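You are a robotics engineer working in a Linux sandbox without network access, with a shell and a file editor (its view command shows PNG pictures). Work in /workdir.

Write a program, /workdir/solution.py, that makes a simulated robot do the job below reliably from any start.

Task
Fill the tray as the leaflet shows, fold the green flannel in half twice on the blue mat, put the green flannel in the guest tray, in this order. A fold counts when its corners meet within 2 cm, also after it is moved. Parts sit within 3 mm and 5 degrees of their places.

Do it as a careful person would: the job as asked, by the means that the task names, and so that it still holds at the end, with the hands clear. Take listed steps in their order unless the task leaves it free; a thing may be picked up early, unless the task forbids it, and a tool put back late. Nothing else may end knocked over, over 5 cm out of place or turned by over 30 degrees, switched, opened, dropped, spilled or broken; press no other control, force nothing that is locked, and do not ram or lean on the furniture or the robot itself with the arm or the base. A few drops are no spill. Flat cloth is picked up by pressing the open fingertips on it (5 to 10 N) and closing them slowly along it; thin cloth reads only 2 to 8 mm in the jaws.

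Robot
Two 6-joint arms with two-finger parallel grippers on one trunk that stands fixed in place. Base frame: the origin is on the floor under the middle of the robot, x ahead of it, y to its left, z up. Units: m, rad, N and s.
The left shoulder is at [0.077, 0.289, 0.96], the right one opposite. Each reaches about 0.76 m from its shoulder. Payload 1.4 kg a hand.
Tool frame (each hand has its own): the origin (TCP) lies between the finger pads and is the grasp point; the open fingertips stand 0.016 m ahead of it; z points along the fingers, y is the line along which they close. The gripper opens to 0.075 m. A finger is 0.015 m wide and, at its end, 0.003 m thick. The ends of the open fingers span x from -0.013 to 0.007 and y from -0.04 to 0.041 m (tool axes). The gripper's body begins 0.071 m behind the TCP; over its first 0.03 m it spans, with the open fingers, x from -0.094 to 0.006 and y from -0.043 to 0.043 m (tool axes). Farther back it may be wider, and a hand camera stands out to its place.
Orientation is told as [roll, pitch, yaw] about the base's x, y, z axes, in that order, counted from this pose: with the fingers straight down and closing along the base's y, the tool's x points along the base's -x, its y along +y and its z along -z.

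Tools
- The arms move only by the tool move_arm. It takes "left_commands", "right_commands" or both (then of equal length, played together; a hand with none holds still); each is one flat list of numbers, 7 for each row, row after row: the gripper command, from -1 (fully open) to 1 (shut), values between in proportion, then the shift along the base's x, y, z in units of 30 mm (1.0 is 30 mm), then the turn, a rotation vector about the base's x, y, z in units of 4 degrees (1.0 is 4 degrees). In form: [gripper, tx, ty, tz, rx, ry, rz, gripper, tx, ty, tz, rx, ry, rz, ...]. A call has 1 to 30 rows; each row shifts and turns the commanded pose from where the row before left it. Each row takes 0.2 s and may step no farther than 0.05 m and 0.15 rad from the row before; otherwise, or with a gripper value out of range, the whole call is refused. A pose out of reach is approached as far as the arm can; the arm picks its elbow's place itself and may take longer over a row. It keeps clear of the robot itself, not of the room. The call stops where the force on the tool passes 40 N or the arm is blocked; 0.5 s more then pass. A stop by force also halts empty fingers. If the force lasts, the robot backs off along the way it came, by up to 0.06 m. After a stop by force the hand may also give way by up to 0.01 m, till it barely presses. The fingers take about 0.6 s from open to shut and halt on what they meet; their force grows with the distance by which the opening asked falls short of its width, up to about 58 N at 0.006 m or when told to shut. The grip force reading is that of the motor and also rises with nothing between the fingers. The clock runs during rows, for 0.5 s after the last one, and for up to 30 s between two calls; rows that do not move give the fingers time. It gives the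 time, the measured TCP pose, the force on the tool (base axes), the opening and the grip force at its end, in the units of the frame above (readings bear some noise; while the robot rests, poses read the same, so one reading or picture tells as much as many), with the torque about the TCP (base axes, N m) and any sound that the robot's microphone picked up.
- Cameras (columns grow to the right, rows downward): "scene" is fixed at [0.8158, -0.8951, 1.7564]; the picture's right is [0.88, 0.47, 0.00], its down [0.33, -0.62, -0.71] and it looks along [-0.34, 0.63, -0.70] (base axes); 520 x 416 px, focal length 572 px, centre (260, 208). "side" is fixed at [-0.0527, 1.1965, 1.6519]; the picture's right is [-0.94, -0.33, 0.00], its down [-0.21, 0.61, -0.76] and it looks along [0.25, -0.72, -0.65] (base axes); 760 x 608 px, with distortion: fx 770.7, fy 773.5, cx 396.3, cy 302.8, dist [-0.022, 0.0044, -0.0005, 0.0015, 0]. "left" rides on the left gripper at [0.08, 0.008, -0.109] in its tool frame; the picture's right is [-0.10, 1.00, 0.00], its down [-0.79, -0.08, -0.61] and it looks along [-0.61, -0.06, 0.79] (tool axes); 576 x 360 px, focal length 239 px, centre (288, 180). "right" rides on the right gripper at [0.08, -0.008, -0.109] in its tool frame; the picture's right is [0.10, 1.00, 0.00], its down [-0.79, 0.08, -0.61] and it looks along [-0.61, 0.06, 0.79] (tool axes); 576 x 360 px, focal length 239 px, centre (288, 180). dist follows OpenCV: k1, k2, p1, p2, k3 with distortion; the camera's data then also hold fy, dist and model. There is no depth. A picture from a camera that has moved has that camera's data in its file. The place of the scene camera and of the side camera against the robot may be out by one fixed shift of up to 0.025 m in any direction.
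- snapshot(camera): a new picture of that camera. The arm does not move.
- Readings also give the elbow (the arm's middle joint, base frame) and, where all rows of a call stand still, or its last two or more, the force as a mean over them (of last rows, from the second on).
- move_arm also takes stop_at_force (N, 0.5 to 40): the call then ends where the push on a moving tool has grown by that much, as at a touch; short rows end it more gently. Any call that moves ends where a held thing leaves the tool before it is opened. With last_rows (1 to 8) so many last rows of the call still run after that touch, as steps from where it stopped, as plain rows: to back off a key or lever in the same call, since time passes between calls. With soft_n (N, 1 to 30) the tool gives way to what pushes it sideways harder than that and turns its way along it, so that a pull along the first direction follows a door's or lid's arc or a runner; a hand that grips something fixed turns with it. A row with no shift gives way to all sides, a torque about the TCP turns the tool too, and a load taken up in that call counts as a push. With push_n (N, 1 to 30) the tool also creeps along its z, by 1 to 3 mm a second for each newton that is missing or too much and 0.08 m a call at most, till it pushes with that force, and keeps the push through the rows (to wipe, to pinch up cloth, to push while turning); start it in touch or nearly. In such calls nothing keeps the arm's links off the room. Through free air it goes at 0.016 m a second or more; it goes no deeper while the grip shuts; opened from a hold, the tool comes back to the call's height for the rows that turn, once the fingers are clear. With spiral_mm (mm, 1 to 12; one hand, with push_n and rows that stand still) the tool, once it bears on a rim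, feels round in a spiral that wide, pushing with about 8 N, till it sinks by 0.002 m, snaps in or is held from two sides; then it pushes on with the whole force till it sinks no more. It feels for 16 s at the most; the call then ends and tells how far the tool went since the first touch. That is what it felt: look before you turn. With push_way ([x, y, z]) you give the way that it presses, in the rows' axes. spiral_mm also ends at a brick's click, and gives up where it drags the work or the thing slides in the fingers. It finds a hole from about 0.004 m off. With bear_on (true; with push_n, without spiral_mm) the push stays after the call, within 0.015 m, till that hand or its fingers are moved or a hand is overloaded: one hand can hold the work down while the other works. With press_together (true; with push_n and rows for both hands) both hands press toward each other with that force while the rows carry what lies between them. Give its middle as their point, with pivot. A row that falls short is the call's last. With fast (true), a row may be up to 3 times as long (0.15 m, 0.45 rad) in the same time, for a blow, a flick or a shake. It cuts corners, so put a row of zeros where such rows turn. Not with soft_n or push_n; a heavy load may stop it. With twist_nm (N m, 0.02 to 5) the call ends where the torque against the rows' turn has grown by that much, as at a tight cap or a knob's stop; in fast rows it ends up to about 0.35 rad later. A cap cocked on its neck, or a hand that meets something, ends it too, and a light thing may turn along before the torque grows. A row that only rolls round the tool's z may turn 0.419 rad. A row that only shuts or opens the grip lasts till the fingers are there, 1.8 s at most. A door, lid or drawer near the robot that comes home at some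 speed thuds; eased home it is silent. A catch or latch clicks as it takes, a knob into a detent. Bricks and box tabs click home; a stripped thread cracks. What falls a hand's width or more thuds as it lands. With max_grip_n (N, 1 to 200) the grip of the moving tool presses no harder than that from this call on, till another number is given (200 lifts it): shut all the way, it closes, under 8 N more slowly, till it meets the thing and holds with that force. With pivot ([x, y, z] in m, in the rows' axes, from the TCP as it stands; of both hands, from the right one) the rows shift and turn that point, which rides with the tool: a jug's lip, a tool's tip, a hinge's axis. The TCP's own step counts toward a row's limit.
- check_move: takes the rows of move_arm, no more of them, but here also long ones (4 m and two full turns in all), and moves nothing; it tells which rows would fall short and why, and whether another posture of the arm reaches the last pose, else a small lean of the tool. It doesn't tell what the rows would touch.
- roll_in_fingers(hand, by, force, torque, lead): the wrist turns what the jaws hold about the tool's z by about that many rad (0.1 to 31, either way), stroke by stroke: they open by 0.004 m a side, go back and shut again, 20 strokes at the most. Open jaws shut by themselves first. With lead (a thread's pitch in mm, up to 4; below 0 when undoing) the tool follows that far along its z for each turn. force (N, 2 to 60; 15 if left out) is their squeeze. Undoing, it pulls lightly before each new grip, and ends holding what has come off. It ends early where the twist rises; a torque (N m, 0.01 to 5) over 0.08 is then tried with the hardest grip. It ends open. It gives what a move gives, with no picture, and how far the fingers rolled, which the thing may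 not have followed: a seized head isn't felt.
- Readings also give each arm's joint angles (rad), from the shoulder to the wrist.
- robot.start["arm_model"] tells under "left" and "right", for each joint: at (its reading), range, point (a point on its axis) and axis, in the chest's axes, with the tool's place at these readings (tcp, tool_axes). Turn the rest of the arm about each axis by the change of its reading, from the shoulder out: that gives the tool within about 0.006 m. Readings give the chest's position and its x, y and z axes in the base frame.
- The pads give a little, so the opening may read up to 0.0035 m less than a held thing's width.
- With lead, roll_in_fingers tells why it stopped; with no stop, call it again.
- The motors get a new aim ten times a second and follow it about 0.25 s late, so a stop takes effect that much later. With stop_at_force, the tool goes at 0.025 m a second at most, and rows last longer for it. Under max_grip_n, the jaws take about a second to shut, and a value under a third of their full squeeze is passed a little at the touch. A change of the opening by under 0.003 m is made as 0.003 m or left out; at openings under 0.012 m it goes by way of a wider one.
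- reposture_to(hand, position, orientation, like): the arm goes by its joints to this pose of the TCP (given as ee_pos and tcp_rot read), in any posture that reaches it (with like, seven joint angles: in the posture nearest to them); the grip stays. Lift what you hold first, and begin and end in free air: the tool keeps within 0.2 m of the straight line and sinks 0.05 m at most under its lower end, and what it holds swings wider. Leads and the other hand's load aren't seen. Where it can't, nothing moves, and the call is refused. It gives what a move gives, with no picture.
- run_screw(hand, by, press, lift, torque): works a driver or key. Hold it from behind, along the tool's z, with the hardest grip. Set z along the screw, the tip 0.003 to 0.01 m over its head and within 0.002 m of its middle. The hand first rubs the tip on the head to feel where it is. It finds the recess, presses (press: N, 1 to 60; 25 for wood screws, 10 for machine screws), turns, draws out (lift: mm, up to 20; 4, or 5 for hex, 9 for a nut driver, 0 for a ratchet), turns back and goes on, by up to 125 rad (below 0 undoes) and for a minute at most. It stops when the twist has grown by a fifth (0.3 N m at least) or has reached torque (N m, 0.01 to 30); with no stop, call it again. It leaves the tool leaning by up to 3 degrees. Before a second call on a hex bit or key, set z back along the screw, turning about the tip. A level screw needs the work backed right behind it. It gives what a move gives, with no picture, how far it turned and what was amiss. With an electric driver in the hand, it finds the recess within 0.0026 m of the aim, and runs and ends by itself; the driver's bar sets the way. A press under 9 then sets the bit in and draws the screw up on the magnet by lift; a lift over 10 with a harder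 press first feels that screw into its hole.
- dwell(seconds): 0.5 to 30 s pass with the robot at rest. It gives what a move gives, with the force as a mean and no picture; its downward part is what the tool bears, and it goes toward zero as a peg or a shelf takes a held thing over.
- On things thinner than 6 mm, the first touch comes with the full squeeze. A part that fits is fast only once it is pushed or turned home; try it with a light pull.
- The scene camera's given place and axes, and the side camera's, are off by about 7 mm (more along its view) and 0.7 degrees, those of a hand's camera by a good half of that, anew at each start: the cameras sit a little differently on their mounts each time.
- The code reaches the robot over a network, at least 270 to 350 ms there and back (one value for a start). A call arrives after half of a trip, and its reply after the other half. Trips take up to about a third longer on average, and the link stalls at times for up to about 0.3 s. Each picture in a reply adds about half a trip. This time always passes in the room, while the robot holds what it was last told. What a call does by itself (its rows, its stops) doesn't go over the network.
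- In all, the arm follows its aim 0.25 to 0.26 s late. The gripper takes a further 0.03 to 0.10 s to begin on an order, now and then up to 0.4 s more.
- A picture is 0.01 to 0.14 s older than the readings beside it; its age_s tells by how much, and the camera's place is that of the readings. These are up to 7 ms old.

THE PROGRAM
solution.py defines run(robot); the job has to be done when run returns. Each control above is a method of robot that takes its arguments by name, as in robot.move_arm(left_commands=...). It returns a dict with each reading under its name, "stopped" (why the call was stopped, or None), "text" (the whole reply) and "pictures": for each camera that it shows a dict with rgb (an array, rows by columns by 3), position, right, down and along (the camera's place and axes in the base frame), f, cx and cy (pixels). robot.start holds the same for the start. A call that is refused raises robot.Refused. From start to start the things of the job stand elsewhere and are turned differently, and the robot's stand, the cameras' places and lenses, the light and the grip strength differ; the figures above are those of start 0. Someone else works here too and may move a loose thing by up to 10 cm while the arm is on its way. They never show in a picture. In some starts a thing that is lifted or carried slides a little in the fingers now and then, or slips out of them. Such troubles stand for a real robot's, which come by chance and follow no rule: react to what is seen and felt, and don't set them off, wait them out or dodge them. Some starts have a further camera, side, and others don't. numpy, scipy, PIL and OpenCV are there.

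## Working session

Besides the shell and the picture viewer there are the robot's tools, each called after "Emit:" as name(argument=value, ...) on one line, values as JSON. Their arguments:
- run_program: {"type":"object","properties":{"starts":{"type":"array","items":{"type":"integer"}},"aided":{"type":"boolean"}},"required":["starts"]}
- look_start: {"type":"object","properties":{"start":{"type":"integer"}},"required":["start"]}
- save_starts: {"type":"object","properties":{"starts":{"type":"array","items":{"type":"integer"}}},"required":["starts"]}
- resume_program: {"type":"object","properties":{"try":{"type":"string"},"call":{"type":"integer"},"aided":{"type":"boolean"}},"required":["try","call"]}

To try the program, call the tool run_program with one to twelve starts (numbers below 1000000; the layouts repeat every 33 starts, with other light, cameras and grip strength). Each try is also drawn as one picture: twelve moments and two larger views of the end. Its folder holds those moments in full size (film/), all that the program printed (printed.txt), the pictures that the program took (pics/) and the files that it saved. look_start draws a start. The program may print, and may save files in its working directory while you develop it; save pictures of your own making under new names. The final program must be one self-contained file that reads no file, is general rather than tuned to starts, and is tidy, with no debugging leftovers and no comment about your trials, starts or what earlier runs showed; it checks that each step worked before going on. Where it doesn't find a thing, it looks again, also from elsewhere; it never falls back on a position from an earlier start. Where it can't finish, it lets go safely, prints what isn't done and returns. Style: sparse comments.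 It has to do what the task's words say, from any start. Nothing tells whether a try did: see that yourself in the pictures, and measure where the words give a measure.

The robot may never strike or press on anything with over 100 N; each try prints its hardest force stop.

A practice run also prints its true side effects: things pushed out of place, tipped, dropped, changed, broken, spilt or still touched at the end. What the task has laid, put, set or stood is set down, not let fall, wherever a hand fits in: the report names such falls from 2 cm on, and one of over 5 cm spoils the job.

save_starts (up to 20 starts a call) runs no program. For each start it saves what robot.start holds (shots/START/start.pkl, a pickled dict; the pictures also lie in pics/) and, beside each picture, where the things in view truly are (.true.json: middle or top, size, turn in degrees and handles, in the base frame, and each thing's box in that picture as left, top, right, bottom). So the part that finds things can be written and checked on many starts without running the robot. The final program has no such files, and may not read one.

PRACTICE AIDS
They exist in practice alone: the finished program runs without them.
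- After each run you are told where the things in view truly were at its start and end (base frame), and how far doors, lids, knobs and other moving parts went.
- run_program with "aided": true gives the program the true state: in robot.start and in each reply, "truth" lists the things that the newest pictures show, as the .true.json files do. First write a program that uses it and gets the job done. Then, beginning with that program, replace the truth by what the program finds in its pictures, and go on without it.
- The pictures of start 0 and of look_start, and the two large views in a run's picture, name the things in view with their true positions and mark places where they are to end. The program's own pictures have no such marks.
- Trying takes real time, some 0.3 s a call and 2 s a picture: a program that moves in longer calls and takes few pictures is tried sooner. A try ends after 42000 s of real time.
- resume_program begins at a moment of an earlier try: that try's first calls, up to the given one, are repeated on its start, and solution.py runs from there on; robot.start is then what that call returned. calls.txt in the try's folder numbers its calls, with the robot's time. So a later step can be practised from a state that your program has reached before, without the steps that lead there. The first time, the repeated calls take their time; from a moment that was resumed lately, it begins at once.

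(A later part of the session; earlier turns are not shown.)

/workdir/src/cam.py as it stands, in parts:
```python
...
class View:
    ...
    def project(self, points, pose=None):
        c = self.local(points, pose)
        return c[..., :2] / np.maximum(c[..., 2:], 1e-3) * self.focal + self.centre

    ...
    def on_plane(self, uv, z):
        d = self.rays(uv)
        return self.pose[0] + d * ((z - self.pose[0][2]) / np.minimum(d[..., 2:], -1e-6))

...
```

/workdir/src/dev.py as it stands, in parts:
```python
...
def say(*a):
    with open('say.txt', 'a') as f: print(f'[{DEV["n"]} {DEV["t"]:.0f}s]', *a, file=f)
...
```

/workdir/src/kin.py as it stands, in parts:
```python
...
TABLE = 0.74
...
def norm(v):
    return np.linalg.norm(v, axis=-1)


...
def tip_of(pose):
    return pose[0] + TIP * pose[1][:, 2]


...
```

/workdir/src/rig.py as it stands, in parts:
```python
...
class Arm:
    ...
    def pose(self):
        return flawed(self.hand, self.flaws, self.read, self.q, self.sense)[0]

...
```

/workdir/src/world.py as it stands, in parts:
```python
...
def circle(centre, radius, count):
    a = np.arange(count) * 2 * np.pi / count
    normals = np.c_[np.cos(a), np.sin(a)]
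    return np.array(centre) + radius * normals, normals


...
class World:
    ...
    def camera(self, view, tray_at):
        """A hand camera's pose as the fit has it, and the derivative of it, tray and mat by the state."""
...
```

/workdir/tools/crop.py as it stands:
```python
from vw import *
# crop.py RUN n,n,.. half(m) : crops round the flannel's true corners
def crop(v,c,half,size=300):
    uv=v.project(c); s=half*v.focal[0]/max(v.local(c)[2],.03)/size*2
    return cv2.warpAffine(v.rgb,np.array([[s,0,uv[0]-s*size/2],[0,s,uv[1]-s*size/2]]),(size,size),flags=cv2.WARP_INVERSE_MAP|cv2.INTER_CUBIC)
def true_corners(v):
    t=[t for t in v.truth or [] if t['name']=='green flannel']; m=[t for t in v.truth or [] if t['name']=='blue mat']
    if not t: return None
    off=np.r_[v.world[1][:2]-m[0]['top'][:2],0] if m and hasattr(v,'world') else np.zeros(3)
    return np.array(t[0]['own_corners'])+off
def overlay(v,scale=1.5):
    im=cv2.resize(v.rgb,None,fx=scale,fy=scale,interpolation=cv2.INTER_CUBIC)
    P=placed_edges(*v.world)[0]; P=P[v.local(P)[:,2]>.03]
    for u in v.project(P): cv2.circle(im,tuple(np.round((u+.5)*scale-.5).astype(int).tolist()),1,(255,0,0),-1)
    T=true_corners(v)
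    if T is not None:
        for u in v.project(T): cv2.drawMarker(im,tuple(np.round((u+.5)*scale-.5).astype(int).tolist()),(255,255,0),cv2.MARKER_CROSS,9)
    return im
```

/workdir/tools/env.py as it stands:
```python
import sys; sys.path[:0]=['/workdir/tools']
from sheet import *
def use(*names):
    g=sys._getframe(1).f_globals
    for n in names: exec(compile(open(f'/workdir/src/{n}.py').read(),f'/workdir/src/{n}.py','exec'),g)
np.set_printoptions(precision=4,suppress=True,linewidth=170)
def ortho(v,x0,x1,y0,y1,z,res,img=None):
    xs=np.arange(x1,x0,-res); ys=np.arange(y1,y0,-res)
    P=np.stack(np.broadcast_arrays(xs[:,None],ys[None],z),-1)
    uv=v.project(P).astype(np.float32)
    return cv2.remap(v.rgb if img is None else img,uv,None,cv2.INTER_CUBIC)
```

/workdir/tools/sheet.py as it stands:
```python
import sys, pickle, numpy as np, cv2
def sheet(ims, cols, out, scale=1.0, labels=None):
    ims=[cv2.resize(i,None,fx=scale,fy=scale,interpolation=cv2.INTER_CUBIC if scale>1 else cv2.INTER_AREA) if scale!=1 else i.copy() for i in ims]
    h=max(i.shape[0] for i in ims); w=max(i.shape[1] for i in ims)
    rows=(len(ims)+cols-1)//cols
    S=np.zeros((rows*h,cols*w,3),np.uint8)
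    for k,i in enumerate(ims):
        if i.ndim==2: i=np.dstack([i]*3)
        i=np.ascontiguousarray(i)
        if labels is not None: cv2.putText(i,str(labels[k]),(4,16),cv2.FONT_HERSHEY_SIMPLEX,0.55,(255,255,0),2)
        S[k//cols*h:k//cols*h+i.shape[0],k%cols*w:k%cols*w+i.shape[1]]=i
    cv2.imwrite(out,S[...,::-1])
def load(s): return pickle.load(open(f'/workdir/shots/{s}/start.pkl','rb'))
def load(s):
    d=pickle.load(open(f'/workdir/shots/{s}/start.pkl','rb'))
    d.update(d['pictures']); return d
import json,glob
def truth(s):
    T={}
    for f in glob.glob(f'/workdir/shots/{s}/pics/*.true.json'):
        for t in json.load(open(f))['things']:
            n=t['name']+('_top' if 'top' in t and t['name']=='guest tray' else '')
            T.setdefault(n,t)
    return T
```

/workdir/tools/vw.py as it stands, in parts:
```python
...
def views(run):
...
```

View /workdir/v/b.png

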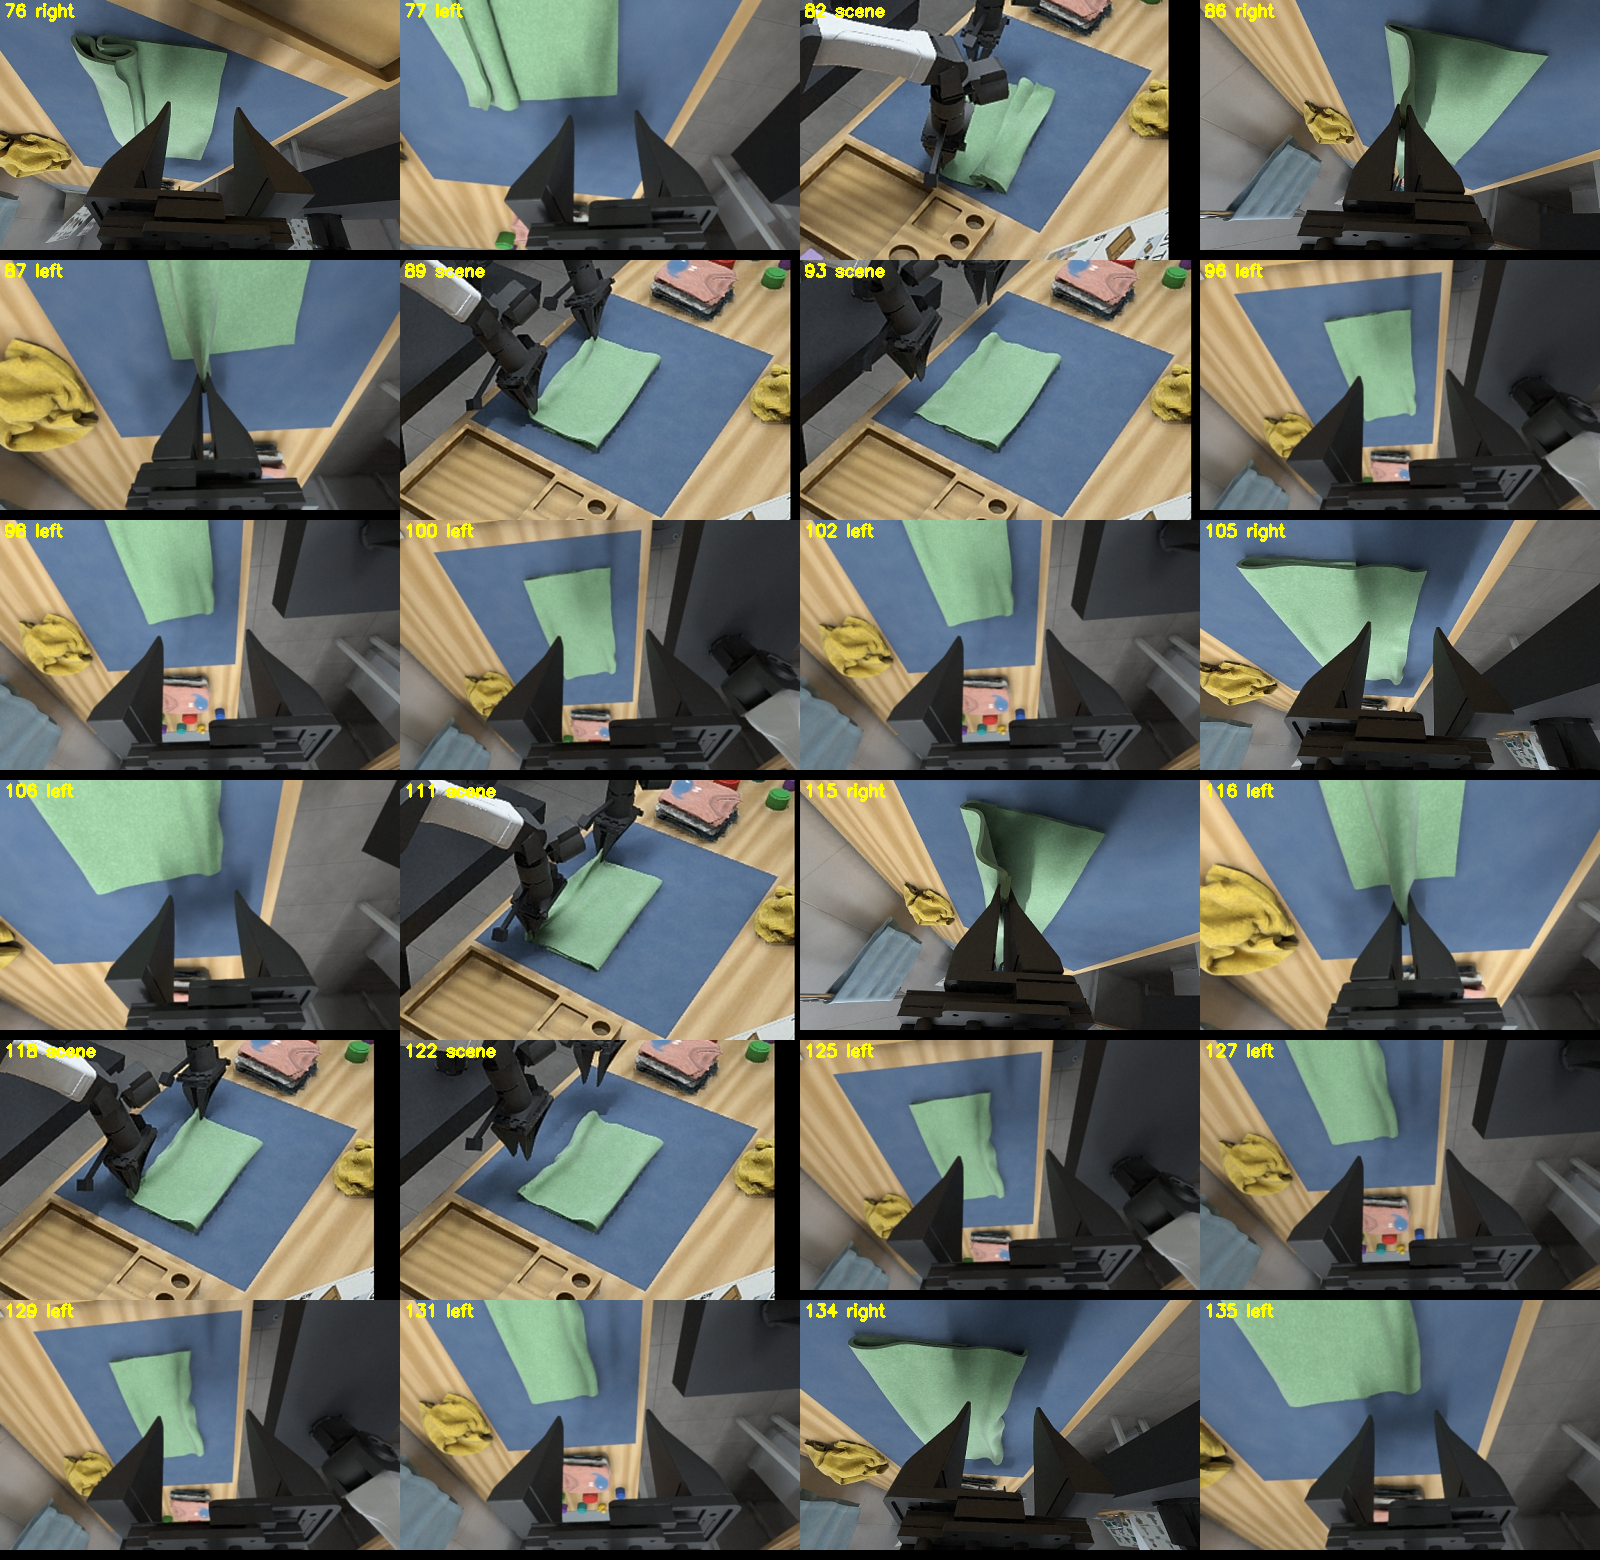

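```bash
cd /workdir && for s in 10 18 4 16; do echo == $s; sed 's/| T .*open/o/; s/\[[0-9]* [0-9]*s\] //' runs/023_start$s/say.txt | awk '/SURVEY/{printf "\n"} {printf "%s ; ", $0}' | sed 's/\[[01 ]*\]//g; s/TROUBLE/TR/g; s/o 0\././g; s/ taken/T/g' | sed 's/tail ([^)]*) ([^)]*)[^;]*;//g' | cut -c1-330 | head -8; done
```

```text
== 10
world [ 0.4087 -0.0036 -0.0047] [ 0.4354  0.4218 -0.004 ] [0.405 0.    0.74 ] ; station [0.295  0.1938] [0.2254 0.1418] ; 
SURVEY None 232 .21 ; length 318 .12 | l 3 (75,44,-41) w4.1 ;  tailT .24 | l 3 (48,16,-82) w4.1 | r 1 (-22,-28,-14) w2.4 ; apex (55,221) (974,-228) .42 | r 1 (-13,-47,-76) w2.4 ; apexT .41 | l 0 (-1,2,-1) w3.7 | r 1 (-10,-46,-77) w2.4 ; 
SURVEY None 779 .72 ; length 345 .11 | l 0 (39,55,30) w4.4 ;  tailT .24 | l 0 (62,40,-8) w4.4 | r 2 (2,-12,-5) w7.2 ; apex (125,203) (951,-310) .32 | r 2 (-4,-6,-9) w6.9 ; apexT .34 | l 3 (-5,-7,-2) w5.5 | r 2 (-4,-7,-9) w6.9 ; 
SURVEY None 396 .36 ; length 333 .15 | l 3 (7,17,-7) w3.9 ;  tailT .35 | l 3 (4,13,-15) w3.9 | r 1 (-6,30,-11) w4.5 ; apex (55,168) (961,-276) .41 | r 1 (-91,-18,-61) w4.3 ; apexT .43 | l 0 (-0,6,-1) w5.2 | r 1 (-84,9,-61) w4.3 ; 
SURVEY None 405 .38 ; length 258 .12 | l 2 (55,52,-55) w6.0 ; TR no corner hangs clear [spread] .12 | l 2 (55,52,-55) w6.0 ; 
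SURVEY None 459 .41 ; length 387 .15 | l 1 (42,45,20) w5.3 ;  STOP stopped in row 9 (right hand): the held thing left the tool; the commanded pose is now the measured one  ; tailT .28 | l 1 (46,48,8) w5.2 | r 3 (7,-16,1) w4.3 ; apex (53,229) (965,-260) .45 | r 3 (-5,-12,-3) w4.2 ; apexT .45 | l 0 (-1,3,-1) w5.4 | r 3 (-5,-12,-4)
SURVEY [(263,186) (289,503)] 840 .77 ; corner right (265,185) (3,-1) .77 ; corner left (288,501) (-1,-2) .77 ; nearT .72 | l 1 (-2,-4,10) w4.4 | r 2 (-3,-16,-1) w6.0 ; laid [(351,218) (374,532)] .55 | l 1 (0,-5,10) w4.3 | r 2 (-1,-16,-4) w3.9 ; down [(4,-3,15) (1,-3,20)] .51 | l 1 (-1,-4,11) w4.3 | r 2 (-5,-16,-3) w3.9 ; RELEASE
SURVEY None 603 .56 ; length 216 .15 | l 3 (36,-35,-128) w4.3 ; TR no corner hangs clear [spread] .15 | l 3 (36,-35,-128) w4.3 ; 
== 18
world [ 0.4065 -0.1006 -0.0017] [ 0.4321  0.3249 -0.0011] [ 0.405 -0.1    0.74 ] ; station [0.295 0.15 ] [0.2221 0.0449] ; 
SURVEY None 262 .24 ; length 195 .12 | l 2 (52,50,-59) w6.5 ; TR no corner hangs clear [spread] .12 | l 2 (52,50,-59) w6.5 ; 
SURVEY None 358 .31 ; length 258 .13 | l 1 (42,-33,12) w8.8 ; TR no corner hangs clear [spread] .13 | l 1 (42,-33,12) w8.8 ; 
SURVEY None 444 .43 ; length 315 .1 | l 1 (20,-31,5) w4.2 ;  tailT .28 | l 1 (54,-29,8) w3.9 | r 3 (-8,4,5) w8.1 ; apex (28,138) (1000,29) .38 | r 3 (-7,10,4) w7.8 ; apexT .38 | l 2 (-1,1,1) w4.2 | r 3 (-6,10,4) w7.8 ; 
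SURVEY None 688 .65 ; length 321 .15 | l 1 (-48,28,-45) w3.9 ;  tailT .3 | l 1 (-39,48,-0) w3.9 | r 3 (1,12,-16) w10.9 ; STOP None ['left hand out of reach, approached as far as the arm can: row 7 (row 7: the arm would meet the other arm; short by 0.023 m and 0.0 rad)'] ; apex (93,140) (999,37) .36 | r 3 (-3,17,-38) w8.6 ; STOP 
SURVEY None 243 .24 ; length 300 .11 | l 0 (-63,-12,-36) w4.4 ;  tailT .32 | l 0 (-69,6,7) w4.4 | r 2 (-0,-1,-1) w3.9 ; apex (81,63) (997,82) .3 | r 2 (-3,3,-2) w3.9 ; TR the left hand cannot pinch the flannel where it lies [spread hover] .32 | r 2 (-2,2,-2) w3.9 ; 
SURVEY None 306 .32 ; length 213 .12 | l 2 (18,13,25) w8.8 ; TR no corner hangs clear [spread] .12 | l 2 (18,13,25) w8.8 ; 
SURVEY None 272 .26 ; length 261 .14 | l 0 (-61,-35,-103) w5.2 ; TR no corner hangs clear [spread] .14 | l 0 (-61,-35,-103) w5.2 ; 
== 4
world [ 0.4618 -0.0937  0.0065] [0.4841 0.3319 0.007 ] [ 0.455 -0.1    0.74 ] ; station [0.3341 0.15  ] [0.2741 0.0519] ; 
SURVEY None 239 .21 ; length 312 .14 | l 3 (99,-9,-42) w6.5 ;  tailT .21 | l 3 (78,34,-79) w6.1 | r 0 (16,-5,-4) w5.8 ; apex (41,60) (972,237) .29 | r 0 (5,18,3) w5.8 ; apexT .3 | l 1 (3,4,23) w6.8 | r 0 (8,15,-4) w5.8 ; 
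SURVEY None 487 .44 ; length 306 .13 | l 1 (2,53,-28) w6.8 ;  tailT .2 | l 1 (-8,54,-16) w6.8 | r 3 (-22,5,-6) w7.9 ; apex (172,87) (952,-305) .22 | r 3 (-10,20,-18) w7.6 ; apexT .22 | l 1 (1,4,0) w6.5 | r 3 (-10,18,-20) w7.6 ; 
SURVEY None 481 .44 ; length 369 .16 | l 3 (39,-14,-39) w5.8 ;  tailT .21 | l 3 (27,-3,-47) w5.8 | r 1 (10,-27,-11) w7.2 ; apex (158,81) (989,149) .27 | r 1 (-9,-22,-15) w7.2 ; TR the left hand cannot pinch the flannel where it lies [spread hover] .25 | r 1 (-12,-23,-9) w7.2 ; 
SURVEY None 279 .26 ; length 207 .14 | l 1 (106,18,-81) w7.6 ; TR no corner hangs clear [spread] .14 | l 1 (106,18,-81) w7.6 ; 
SURVEY None 279 .25 ; STOP stopped in row 6 (left hand): the held thing left the tool; the commanded pose is now the measured one  ; length 123 .13 | l 2 (27,-32,-33) w8.3 ; TR no corner hangs clear [spread] .13 | l 2 (27,-32,-33) w8.3 ; 
SURVEY None 295 .25 ; STOP stopped in row 9 (left hand): the held thing left the tool; the commanded pose is now the measured one  ; TR the flannel is not in the fingers [spread pick_edge pinch] .25 | l 0 (-71,-14,-13) w0.0 ; 
SURVEY None 294 .26 ; length 405 .13 | l 3 (3,8,14) w5.0 ;  tailT .31 | l 3 (10,4,15) w5.0 | r 1 (-37,-1,3) w6.1 ; apex (62,198) (994,-108) .35 | r 1 (8,-41,-4) w5.8 ; apexT .35 | l 2 (4,3,15) w2.9 | r 1 (7,-42,-5) w5.8 ; 
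== 16
world [ 0.4556 -0.0526  0.0022] [0.4796 0.3728 0.0026] [ 0.455 -0.05   0.74 ] ; station [0.3296 0.15  ] [0.2696 0.0928] ; 
SURVEY None 248 .24 ; length 282 .12 | l 3 (-23,26,-78) w5.5 ;  tailT .28 | l 3 (-60,31,-55) w5.3 | r 1 (4,19,-6) w6.4 ; apex (127,212) (967,-254) .34 | r 1 (-15,-51,-47) w6.2 ; apexT .34 | l 2 (0,4,-2) w5.7 | r 1 (-17,-54,-45) w6.2 ; 
SURVEY None 475 .43 ; length 375 .13 | l 3 (-46,-24,-42) w2.9 ;   tailT .21 | l 3 (-55,-31,-23) w2.9 | r 1 (-16,3,-2) w6.9 ; apex (48,126) (1000,-5) .47 | r 1 (-14,14,-9) w6.0 ; apexT .48 | l 0 (-0,-3,0) w3.8 | r 1 (-14,14,-9) w6.0 ; 
SURVEY [(321,149) (376,456)] 731 .69 ; corner right (321,149) (-0,-0) .69 ; corner left (377,455) (0,-1) .69 ; nearT .59 | l 3 (2,12,-0) w6.6 | r 2 (-4,-20,2) w6.0 ; laid [(366,163) (376,475)] .56 | l 3 (-0,10,-1) w6.4 | r 2 (-2,-21,-4) w5.9 ; down [(2,2,18) (-1,-1,15)] .53 | l 3 (0,12,-1) w6.4 | r 2 (-6,-18,-1) w5.9 ; RELEASE 1
SURVEY None 624 .59 ; length 330 .12 | l 2 (-46,20,-51) w3.6 ;  tailT .29 | l 2 (-57,40,1) w3.6 | r 0 (15,-31,-9) w6.9 ; apex (78,63) (946,325) .41 | r 0 (-18,-66,4) w6.4 ; TR the left hand cannot pinch the flannel where it lies [spread hover] .42 | r 0 (-17,-65,11) w6.4 ; 
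SURVEY None 261 .25 ; STOP stopped in row 7 (left hand): the held thing left the tool; the commanded pose is now the measured one  ; length 243 .16 | l 2 (-21,-20,-136) w3.9 ; TR no corner hangs clear [spread] .16 | l 2 (-21,-20,-136) w3.9 ; 
SURVEY None 346 .31 ; length 186 .16 | l 0 (71,-40,-156) w6.9 ; TR no corner hangs clear [spread] .16 | l 0 (71,-40,-156) w6.9 ; 
SURVEY None 266 .24 ; TR the flannel is not in the fingers [spread pick_edge pinch] .24 | l 3 (-62,-62,-15) w0.0 ; 
```

```bash
cd /workdir/tools && python3 vw.py 023_start10 30 130
```

```text
[30, 32, 40, 44, 50, 57, 63, 71, 73, 81, 85, 91, 98, 104, 112, 114, 122, 126]
```

View /workdir/v/a.png

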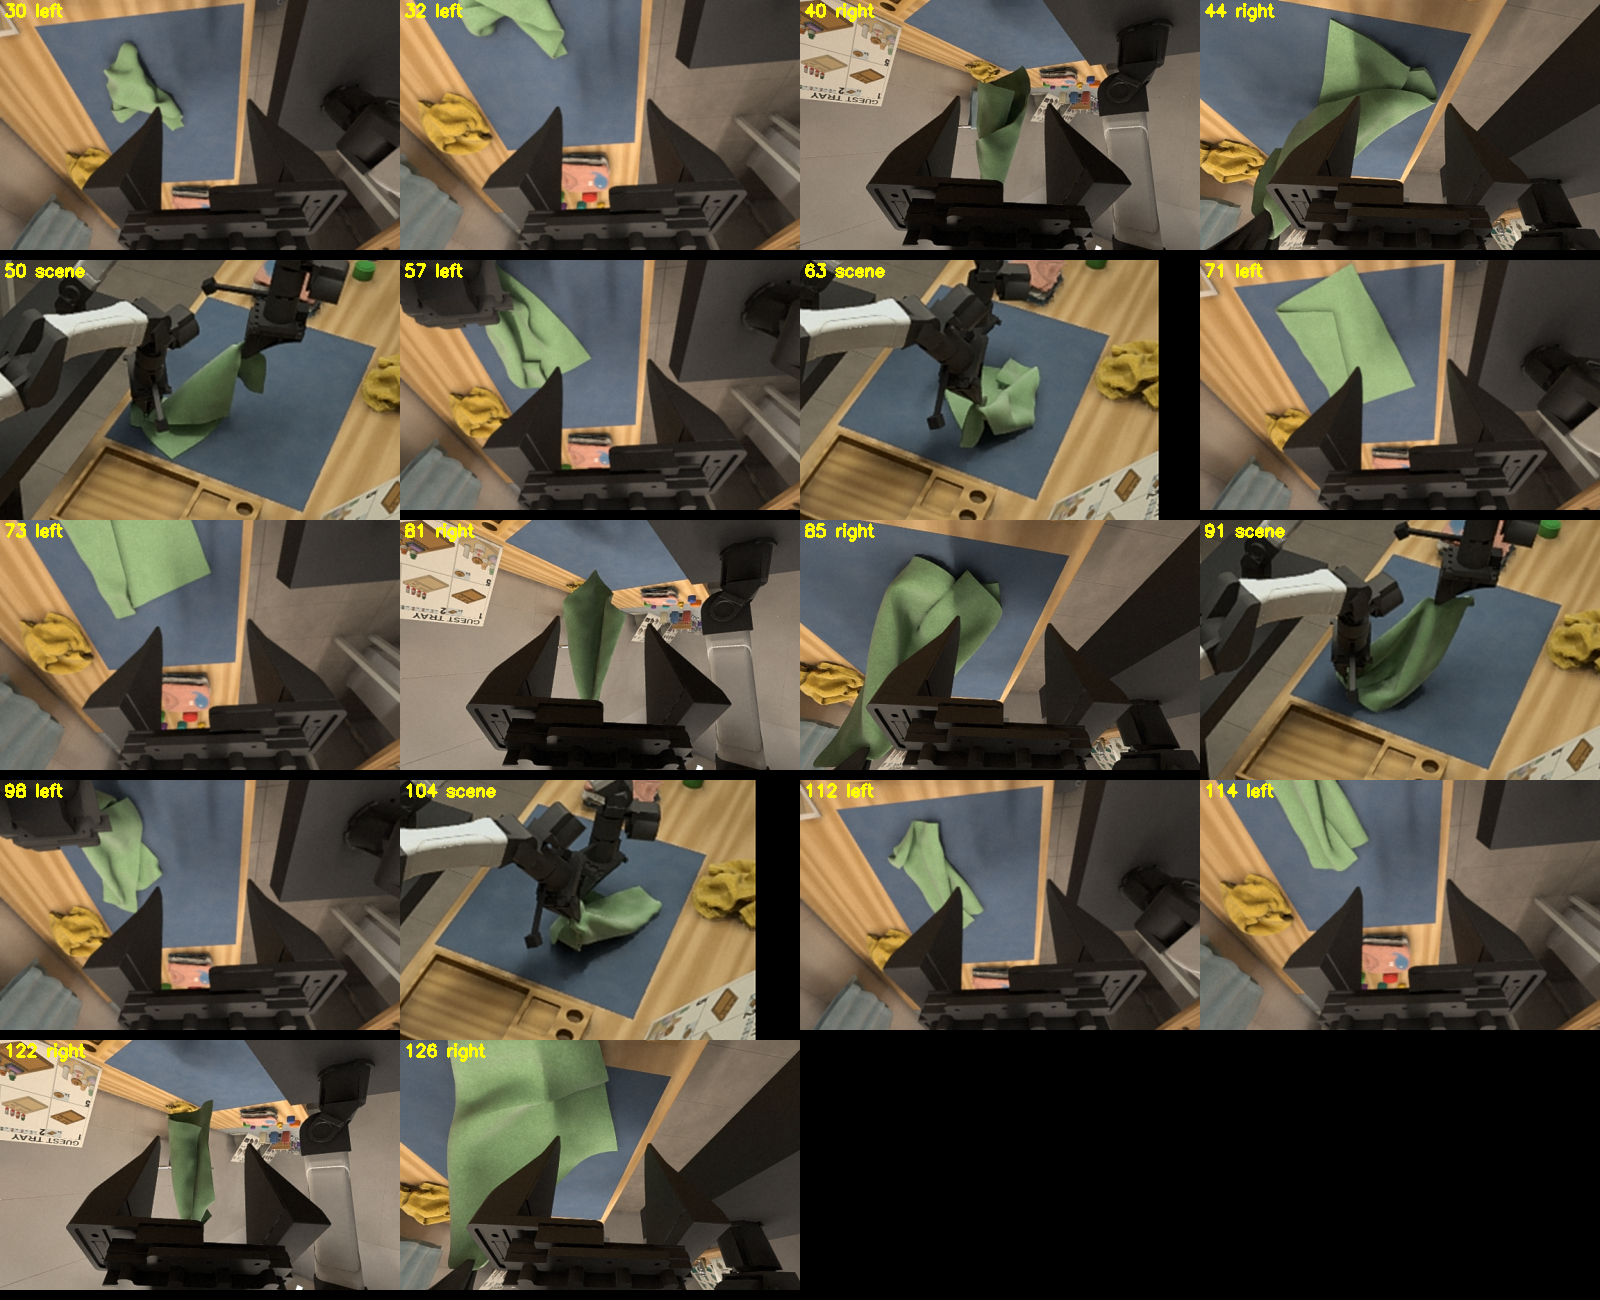

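```bash
cd /workdir/tools && cat > n1.py <<'E'
from env import *
use('kin')
for d in sorted(glob.glob('/workdir/runs/02[23]_start*')):
    L=pickle.load(open(d+'/notes.pkl','rb')); row=None
    for tag,a,c,arms in L:
        if tag=='length':
            if row: print(row)
            tip=tip_of(arms['left'][0]); dr=np.sort(tip[2]-c[:,2])[::-1]
            row=f"{d[-11:]:11s} len {a[0]*1e3:3.0f} drops {np.round(dr*1e3).astype(int)} w{arms['left'][1]*1e3:.1f}"
        elif tag=='tail taken' and row:
            row+=f" tail w{arms['right'][1]*1e3:.1f}"
        elif tag=='apex taken' and row:
            o=[]
            for h in ('right','left'):
                dd=norm(c-tip_of(arms[h][0])); o.append((dd.argmin(),dd.min()))
            row+=f" R{o[0][1]*1e3:3.0f} L{o[1][1]*1e3:3.0f} w{arms['left'][1]*1e3:.1f} {'adj' if (o[0][0]-o[1][0])%2 else 'DIAG'}"
        elif tag=='SURVEY' and row:
            print(row,f"-> {a[1]:.2f}", 'OK' if a[0] is not None else ''); row=None
E
python3 n1.py | awk '$3>275' | sort -k3 -n | cut -c1-120
```

```text
022_start15 len 276 drops [311 270 146  50] w4.4 tail w3.7 -> 0.41 
023_start16 len 282 drops [303 274 124  78] w5.5 tail w6.4 R 72 L  5 w5.7 adj -> 0.48 
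023_start18 len 282 drops [290 215 168  24] w5.2 tail w5.2 -> 0.25 
/023_start4 len 288 drops [304 144 144  33] w7.6 tail w7.2 R 10 L 39 w6.8 adj -> 0.69 OK
022_start15 len 291 drops [305 266  68 -10] w6.8 tail w4.4 R 23 L 12 w4.1 adj -> 0.69 
/022_start8 len 297 drops [326 255  87  31] w6.1 tail w4.1 R 12 L 12 w3.4 adj -> 0.76 
022_start31 len 297 drops [300 265 156  70] w6.1 tail w4.4 -> 0.38 
023_start16 len 297 drops [323 289 123  43] w2.7 tail w9.4 R 23 L 13 w3.5 adj -> 0.27 
/022_start2 len 300 drops [315 282 143  39] w4.7 tail w4.3 R  7 L 13 w3.1 adj -> 0.83 OK
/023_start2 len 300 drops [328 258 161  47] w6.2 tail w8.7 R 13 L  6 w6.8 adj -> 0.34 
023_start18 len 300 drops [314 305  38  36] w4.4 tail w3.9 -> 0.31 
/022_start8 len 303 drops [305 277 144  81] w4.7 tail w4.1 -> 0.36 
/022_start8 len 303 drops [312 286 160 102] w3.2 tail w6.5 -> 0.37 
/023_start9 len 303 drops [311 282 142  42] w6.0 tail w6.7 R 25 L 19 w4.5 adj -> 0.66 OK
022_start31 len 303 drops [329 238 200  63] w3.7 -> 0.27 
/022_start4 len 306 drops [315 280 139  51] w5.4 tail w7.2 R  5 L 25 w2.9 adj -> 0.75 OK
/023_start4 len 306 drops [331 191 187  28] w6.8 tail w7.9 R 29 L  4 w6.5 DIAG -> 0.48 
/023_start6 len 306 drops [311 261 157  74] w6.8 tail w5.9 R  4 L  8 w6.8 adj -> 0.84 OK
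/022_start0 len 309 drops [316 211 113  18] w5.0 tail w7.0 R 16 L  9 w6.3 adj -> 0.72 OK
022_start31 len 309 drops [330 284 111  25] w4.1 tail w5.1 -> 0.43 
/023_start4 len 312 drops [314 279 133  42] w6.5 tail w5.8 R 18 L 23 w6.8 adj -> 0.49 
/023_start0 len 315 drops [309 230  94  -8] w4.5 tail w6.5 R 42 L  3 w4.3 adj -> 0.71 OK
023_start18 len 315 drops [311 275  57  -5] w4.2 tail w8.1 R 13 L  2 w4.2 adj -> 0.69 
/023_start2 len 318 drops [317 284 142  59] w6.2 tail w8.7 R 18 L 22 w7.7 adj -> 0.61 OK
022_start10 len 318 drops [323 269 127  43] w4.1 tail w7.6 R 26 L 15 w6.2 adj -> 0.74 OK
023_start10 len 318 drops [323 274 130  41] w4.1 tail w2.4 R 91 L  2 w3.7 adj -> 0.78 
023_start10 len 318 drops [325 307 139  88] w3.9 tail w6.3 R 11 L 19 w6.3 adj -> 0.81 OK
023_start18 len 321 drops [347 297 164  45] w3.9 tail w10.9 -> 0.24 
022_start11 len 327 drops [346 289 148  48] w4.8 tail w2.9 R 16 L 17 w8.6 adj -> 0.74 OK
/022_start1 len 330 drops [322 279 141  25] w4.4 tail w4.6 R 27 L 10 w4.0 adj -> 0.70 OK
/022_start5 len 330 drops [347 288 143  48] w3.7 tail w5.6 R 18 L 18 w6.7 adj -> 0.79 OK
022_start27 len 330 drops [321 283 120  24] w2.9 tail w4.7 R 18 L 28 w2.9 adj -> 0.74 OK
023_start16 len 330 drops [353 294 182  51] w3.6 tail w6.9 -> 0.26 
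023_start10 len 333 drops [329 264  65   7] w3.9 tail w4.5 R105 L  6 w5.2 adj -> 0.40 
023_start10 len 345 drops [358 245 215 -30] w4.4 tail w7.2 R 12 L  9 w5.5 adj -> 0.40 
023_start18 len 345 drops [331 273 108 -17] w4.7 tail w3.9 R  5 L 51 w8.1 adj -> 0.32 
023_start18 len 351 drops [350 279 183  26] w3.1 tail w4.4 -> 0.30 
023_start10 len 357 drops [397 272 228   9] w2.4 tail w7.5 R 88 L  4 w3.6 adj -> 0.51 
022_start27 len 363 drops [392 309 208  20] w3.6 tail w7.6 R 22 L  7 w4.0 adj -> 0.36 
023_start10 len 363 drops [400 279 223   6] w4.3 tail w6.4 R 19 L  7 w5.1 adj -> 0.68 
/023_start4 len 369 drops [371 275 202  39] w5.8 tail w7.2 -> 0.28 
/022_start8 len 372 drops [377 265 203 -20] w4.0 tail w4.5 R 15 L 23 w2.7 adj -> 0.82 OK
023_start16 len 375 drops [382 298 202  42] w2.9 tail w6.9 R 21 L  3 w3.8 adj -> 0.73 OK
022_start15 len 381 drops [390 268 221 -33] w3.7 tail w6.1 R 36 L 22 w2.7 adj -> 0.67 
023_start10 len 387 drops [386 263 219 -20] w5.3 tail w4.3 R 14 L  4 w5.4 adj -> 0.84 OK
/023_start4 len 405 drops [422 286 236 -14] w5.0 tail w6.1 R 43 L 16 w2.9 adj -> 0.37 
022_start27 len 408 drops [429 283 249  -7] w3.6 tail w3.2 R  6 L 20 w2.9 adj -> 0.67 
```

```bash
cd /workdir/tools && cat > n2.py <<'E'
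from vw import *
use('outline')
import re
from crop import true_corners
def plan(v,cx,cy,half=.22,res=.002):
    im=ortho(v,cx-half,cx+half,cy-half,cy+half,TABLE+.005,res).copy()
    T=true_corners(v)
    if T is not None:
        for k,c in enumerate(T):
            q=v.on_plane(v.project(c),TABLE+.005)
            cv2.circle(im,(int((cy+half-q[1])/res),int((cx+half-q[0])/res)),3,(255,0,0),1)
    return im
ims=[];lab=[]
for d in sorted(glob.glob('/workdir/runs/02[23]_start*')):
    r=d.split('/')[-1]; V={v.n:v for v in views(r)}; lines=open(d+'/say.txt').read().split('\n'); cur={}
    for l in lines:
        m=re.match(r'\[(\d+) \d+s\] (tail \(|apex \(|apex taken|SURVEY|length)(.*)',l)
        if not m: continue
        n=int(m[1])
        if m[2]=='length': cur={}
        cur[m[2]]=n
        if m[2]=='SURVEY' and 'apex (' in cur:
            ok='None' not in m[3][:8]
            if not ok:
                w=V[n].world[1]
                row=[plan(V[cur['tail (']],w[0]-.08,w[1]-.15,.154,.0014),plan(V[cur['apex (']],w[0]-.04,w[1]-.05,.154,.0014),plan(V[n-2],w[0],w[1]-.05)]
                ims.append(np.hstack([x[:220,:220] for x in row])); lab.append(r[1:3]+r[9:]+' '+str(n))
            cur={}
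print(len(ims)); sheet(ims[:27],3,'/workdir/v/a.png',0.85,lab)
E
python3 n2.py
```

```text
28
```

View /workdir/v/a.png

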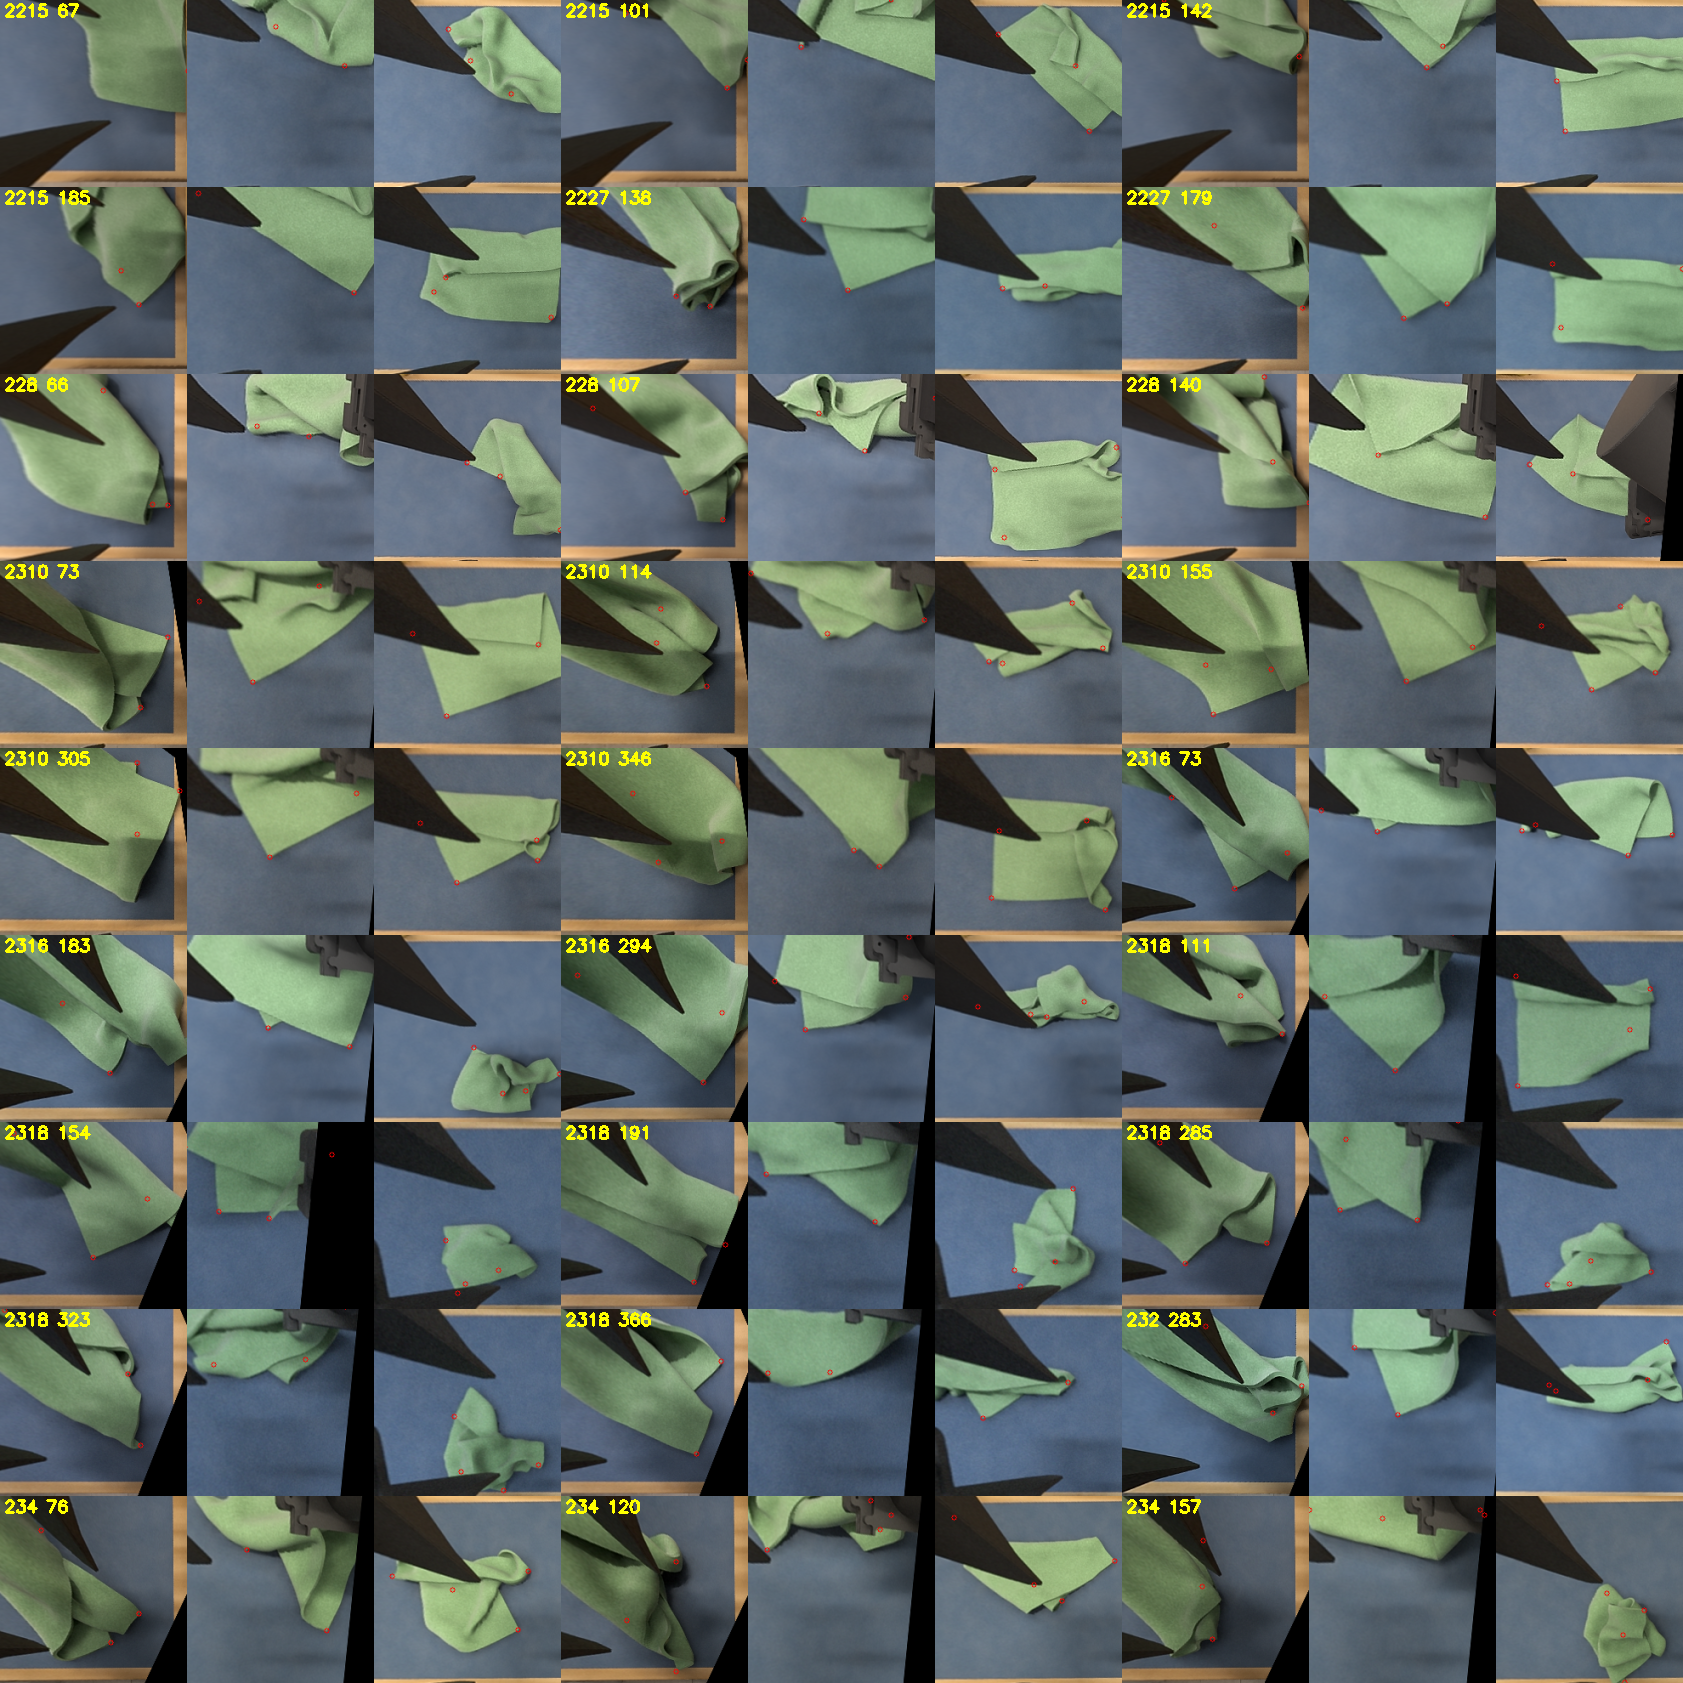

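```bash
cd /workdir/tools && cat > n3.py <<'E'
from crop import *
ims=[];lab=[]
for r,lo,hi in (('023_start6',224,248),('022_start4',90,200)):
    V=[v for v in views(r) if lo<=v.n<=hi and v.camera in('left','right')]
    for v in V:
        T=true_corners(v)
        if T is None: continue
        d=norm(T-v.pose[0]); 
        if d.min()<.2:
            ims.append(crop(v,T[d.argmin()],.06,380)); lab.append(f'{r[-2:]} {v.n} {v.camera[0]} {d.min():.2f}')
print(lab); sheet(ims[:8],4,'/workdir/v/a.png',1,lab)
E
python3 n3.py; grep -E "FOLD|STOW" ../runs/022_start4/say.txt ../runs/023_start6/say.txt | cut -c1-260
```

```text
['t6 225 l 0.17', 't6 227 l 0.17', 't6 245 l 0.16', 't4 91 r 0.14', 't4 92 l 0.15', 't4 103 l 0.18', 't4 105 l 0.17', 't4 126 l 0.15', 't4 144 l 0.14']
../runs/022_start4/say.txt:[101 273s] FOLD1 ((349,168),(513,127),(459,464),(289,444)) (309,36,301,26,320,292) | T ((312,448,8),(378,146,4),(414,145,7),(334,435,10)) open 0.5
../runs/022_start4/say.txt:[124 331s] FOLD2 ((375,129),(522,137),(476,321),(306,279)) (25,53,65,9,72,23) | T ((369,148,19),(386,130,4),(439,133,6),(377,151,18)) open 0.28
../runs/022_start4/say.txt:[142 382s] STOWED ((-54,-93),(87,-78),(82,73),(-93,63)) (35,80,48,7,54,38) | T ((330,-150,31),(335,-115,12),(370,-187,11),(336,-153,28)) open 0.25
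../runs/023_start6/say.txt:[223 597s] FOLD1 ((284,160),(448,152),(461,476),(306,476)) (306,11,319,8,311,314) | T ((312,471,9),(299,165,10),(289,161,4),(310,479,3)) open 0.51
../runs/023_start6/say.txt:[243 650s] FOLD2 ((300,202),(455,195),(459,359),(301,375)) (54,4,35,35,53,33) | T ((302,256,5),(307,202,12),(303,203,3),(325,230,3)) open 0.26
../runs/023_start6/say.txt:[261 689s] FOLD2 ((310,214),(470,227),(460,394),(299,400)) (68,10,46,87,61,37) | T ((310,283,3),(323,216,11),(315,222,4),(360,212,5)) open 0.28
../runs/023_start6/say.txt:[279 733s] FOLD2 ((330,225),(494,255),(473,418),(314,410)) (80,15,46,99,72,32) | T ((323,309,3),(348,233,13),(334,238,4),(379,227,7)) open 0.28
```

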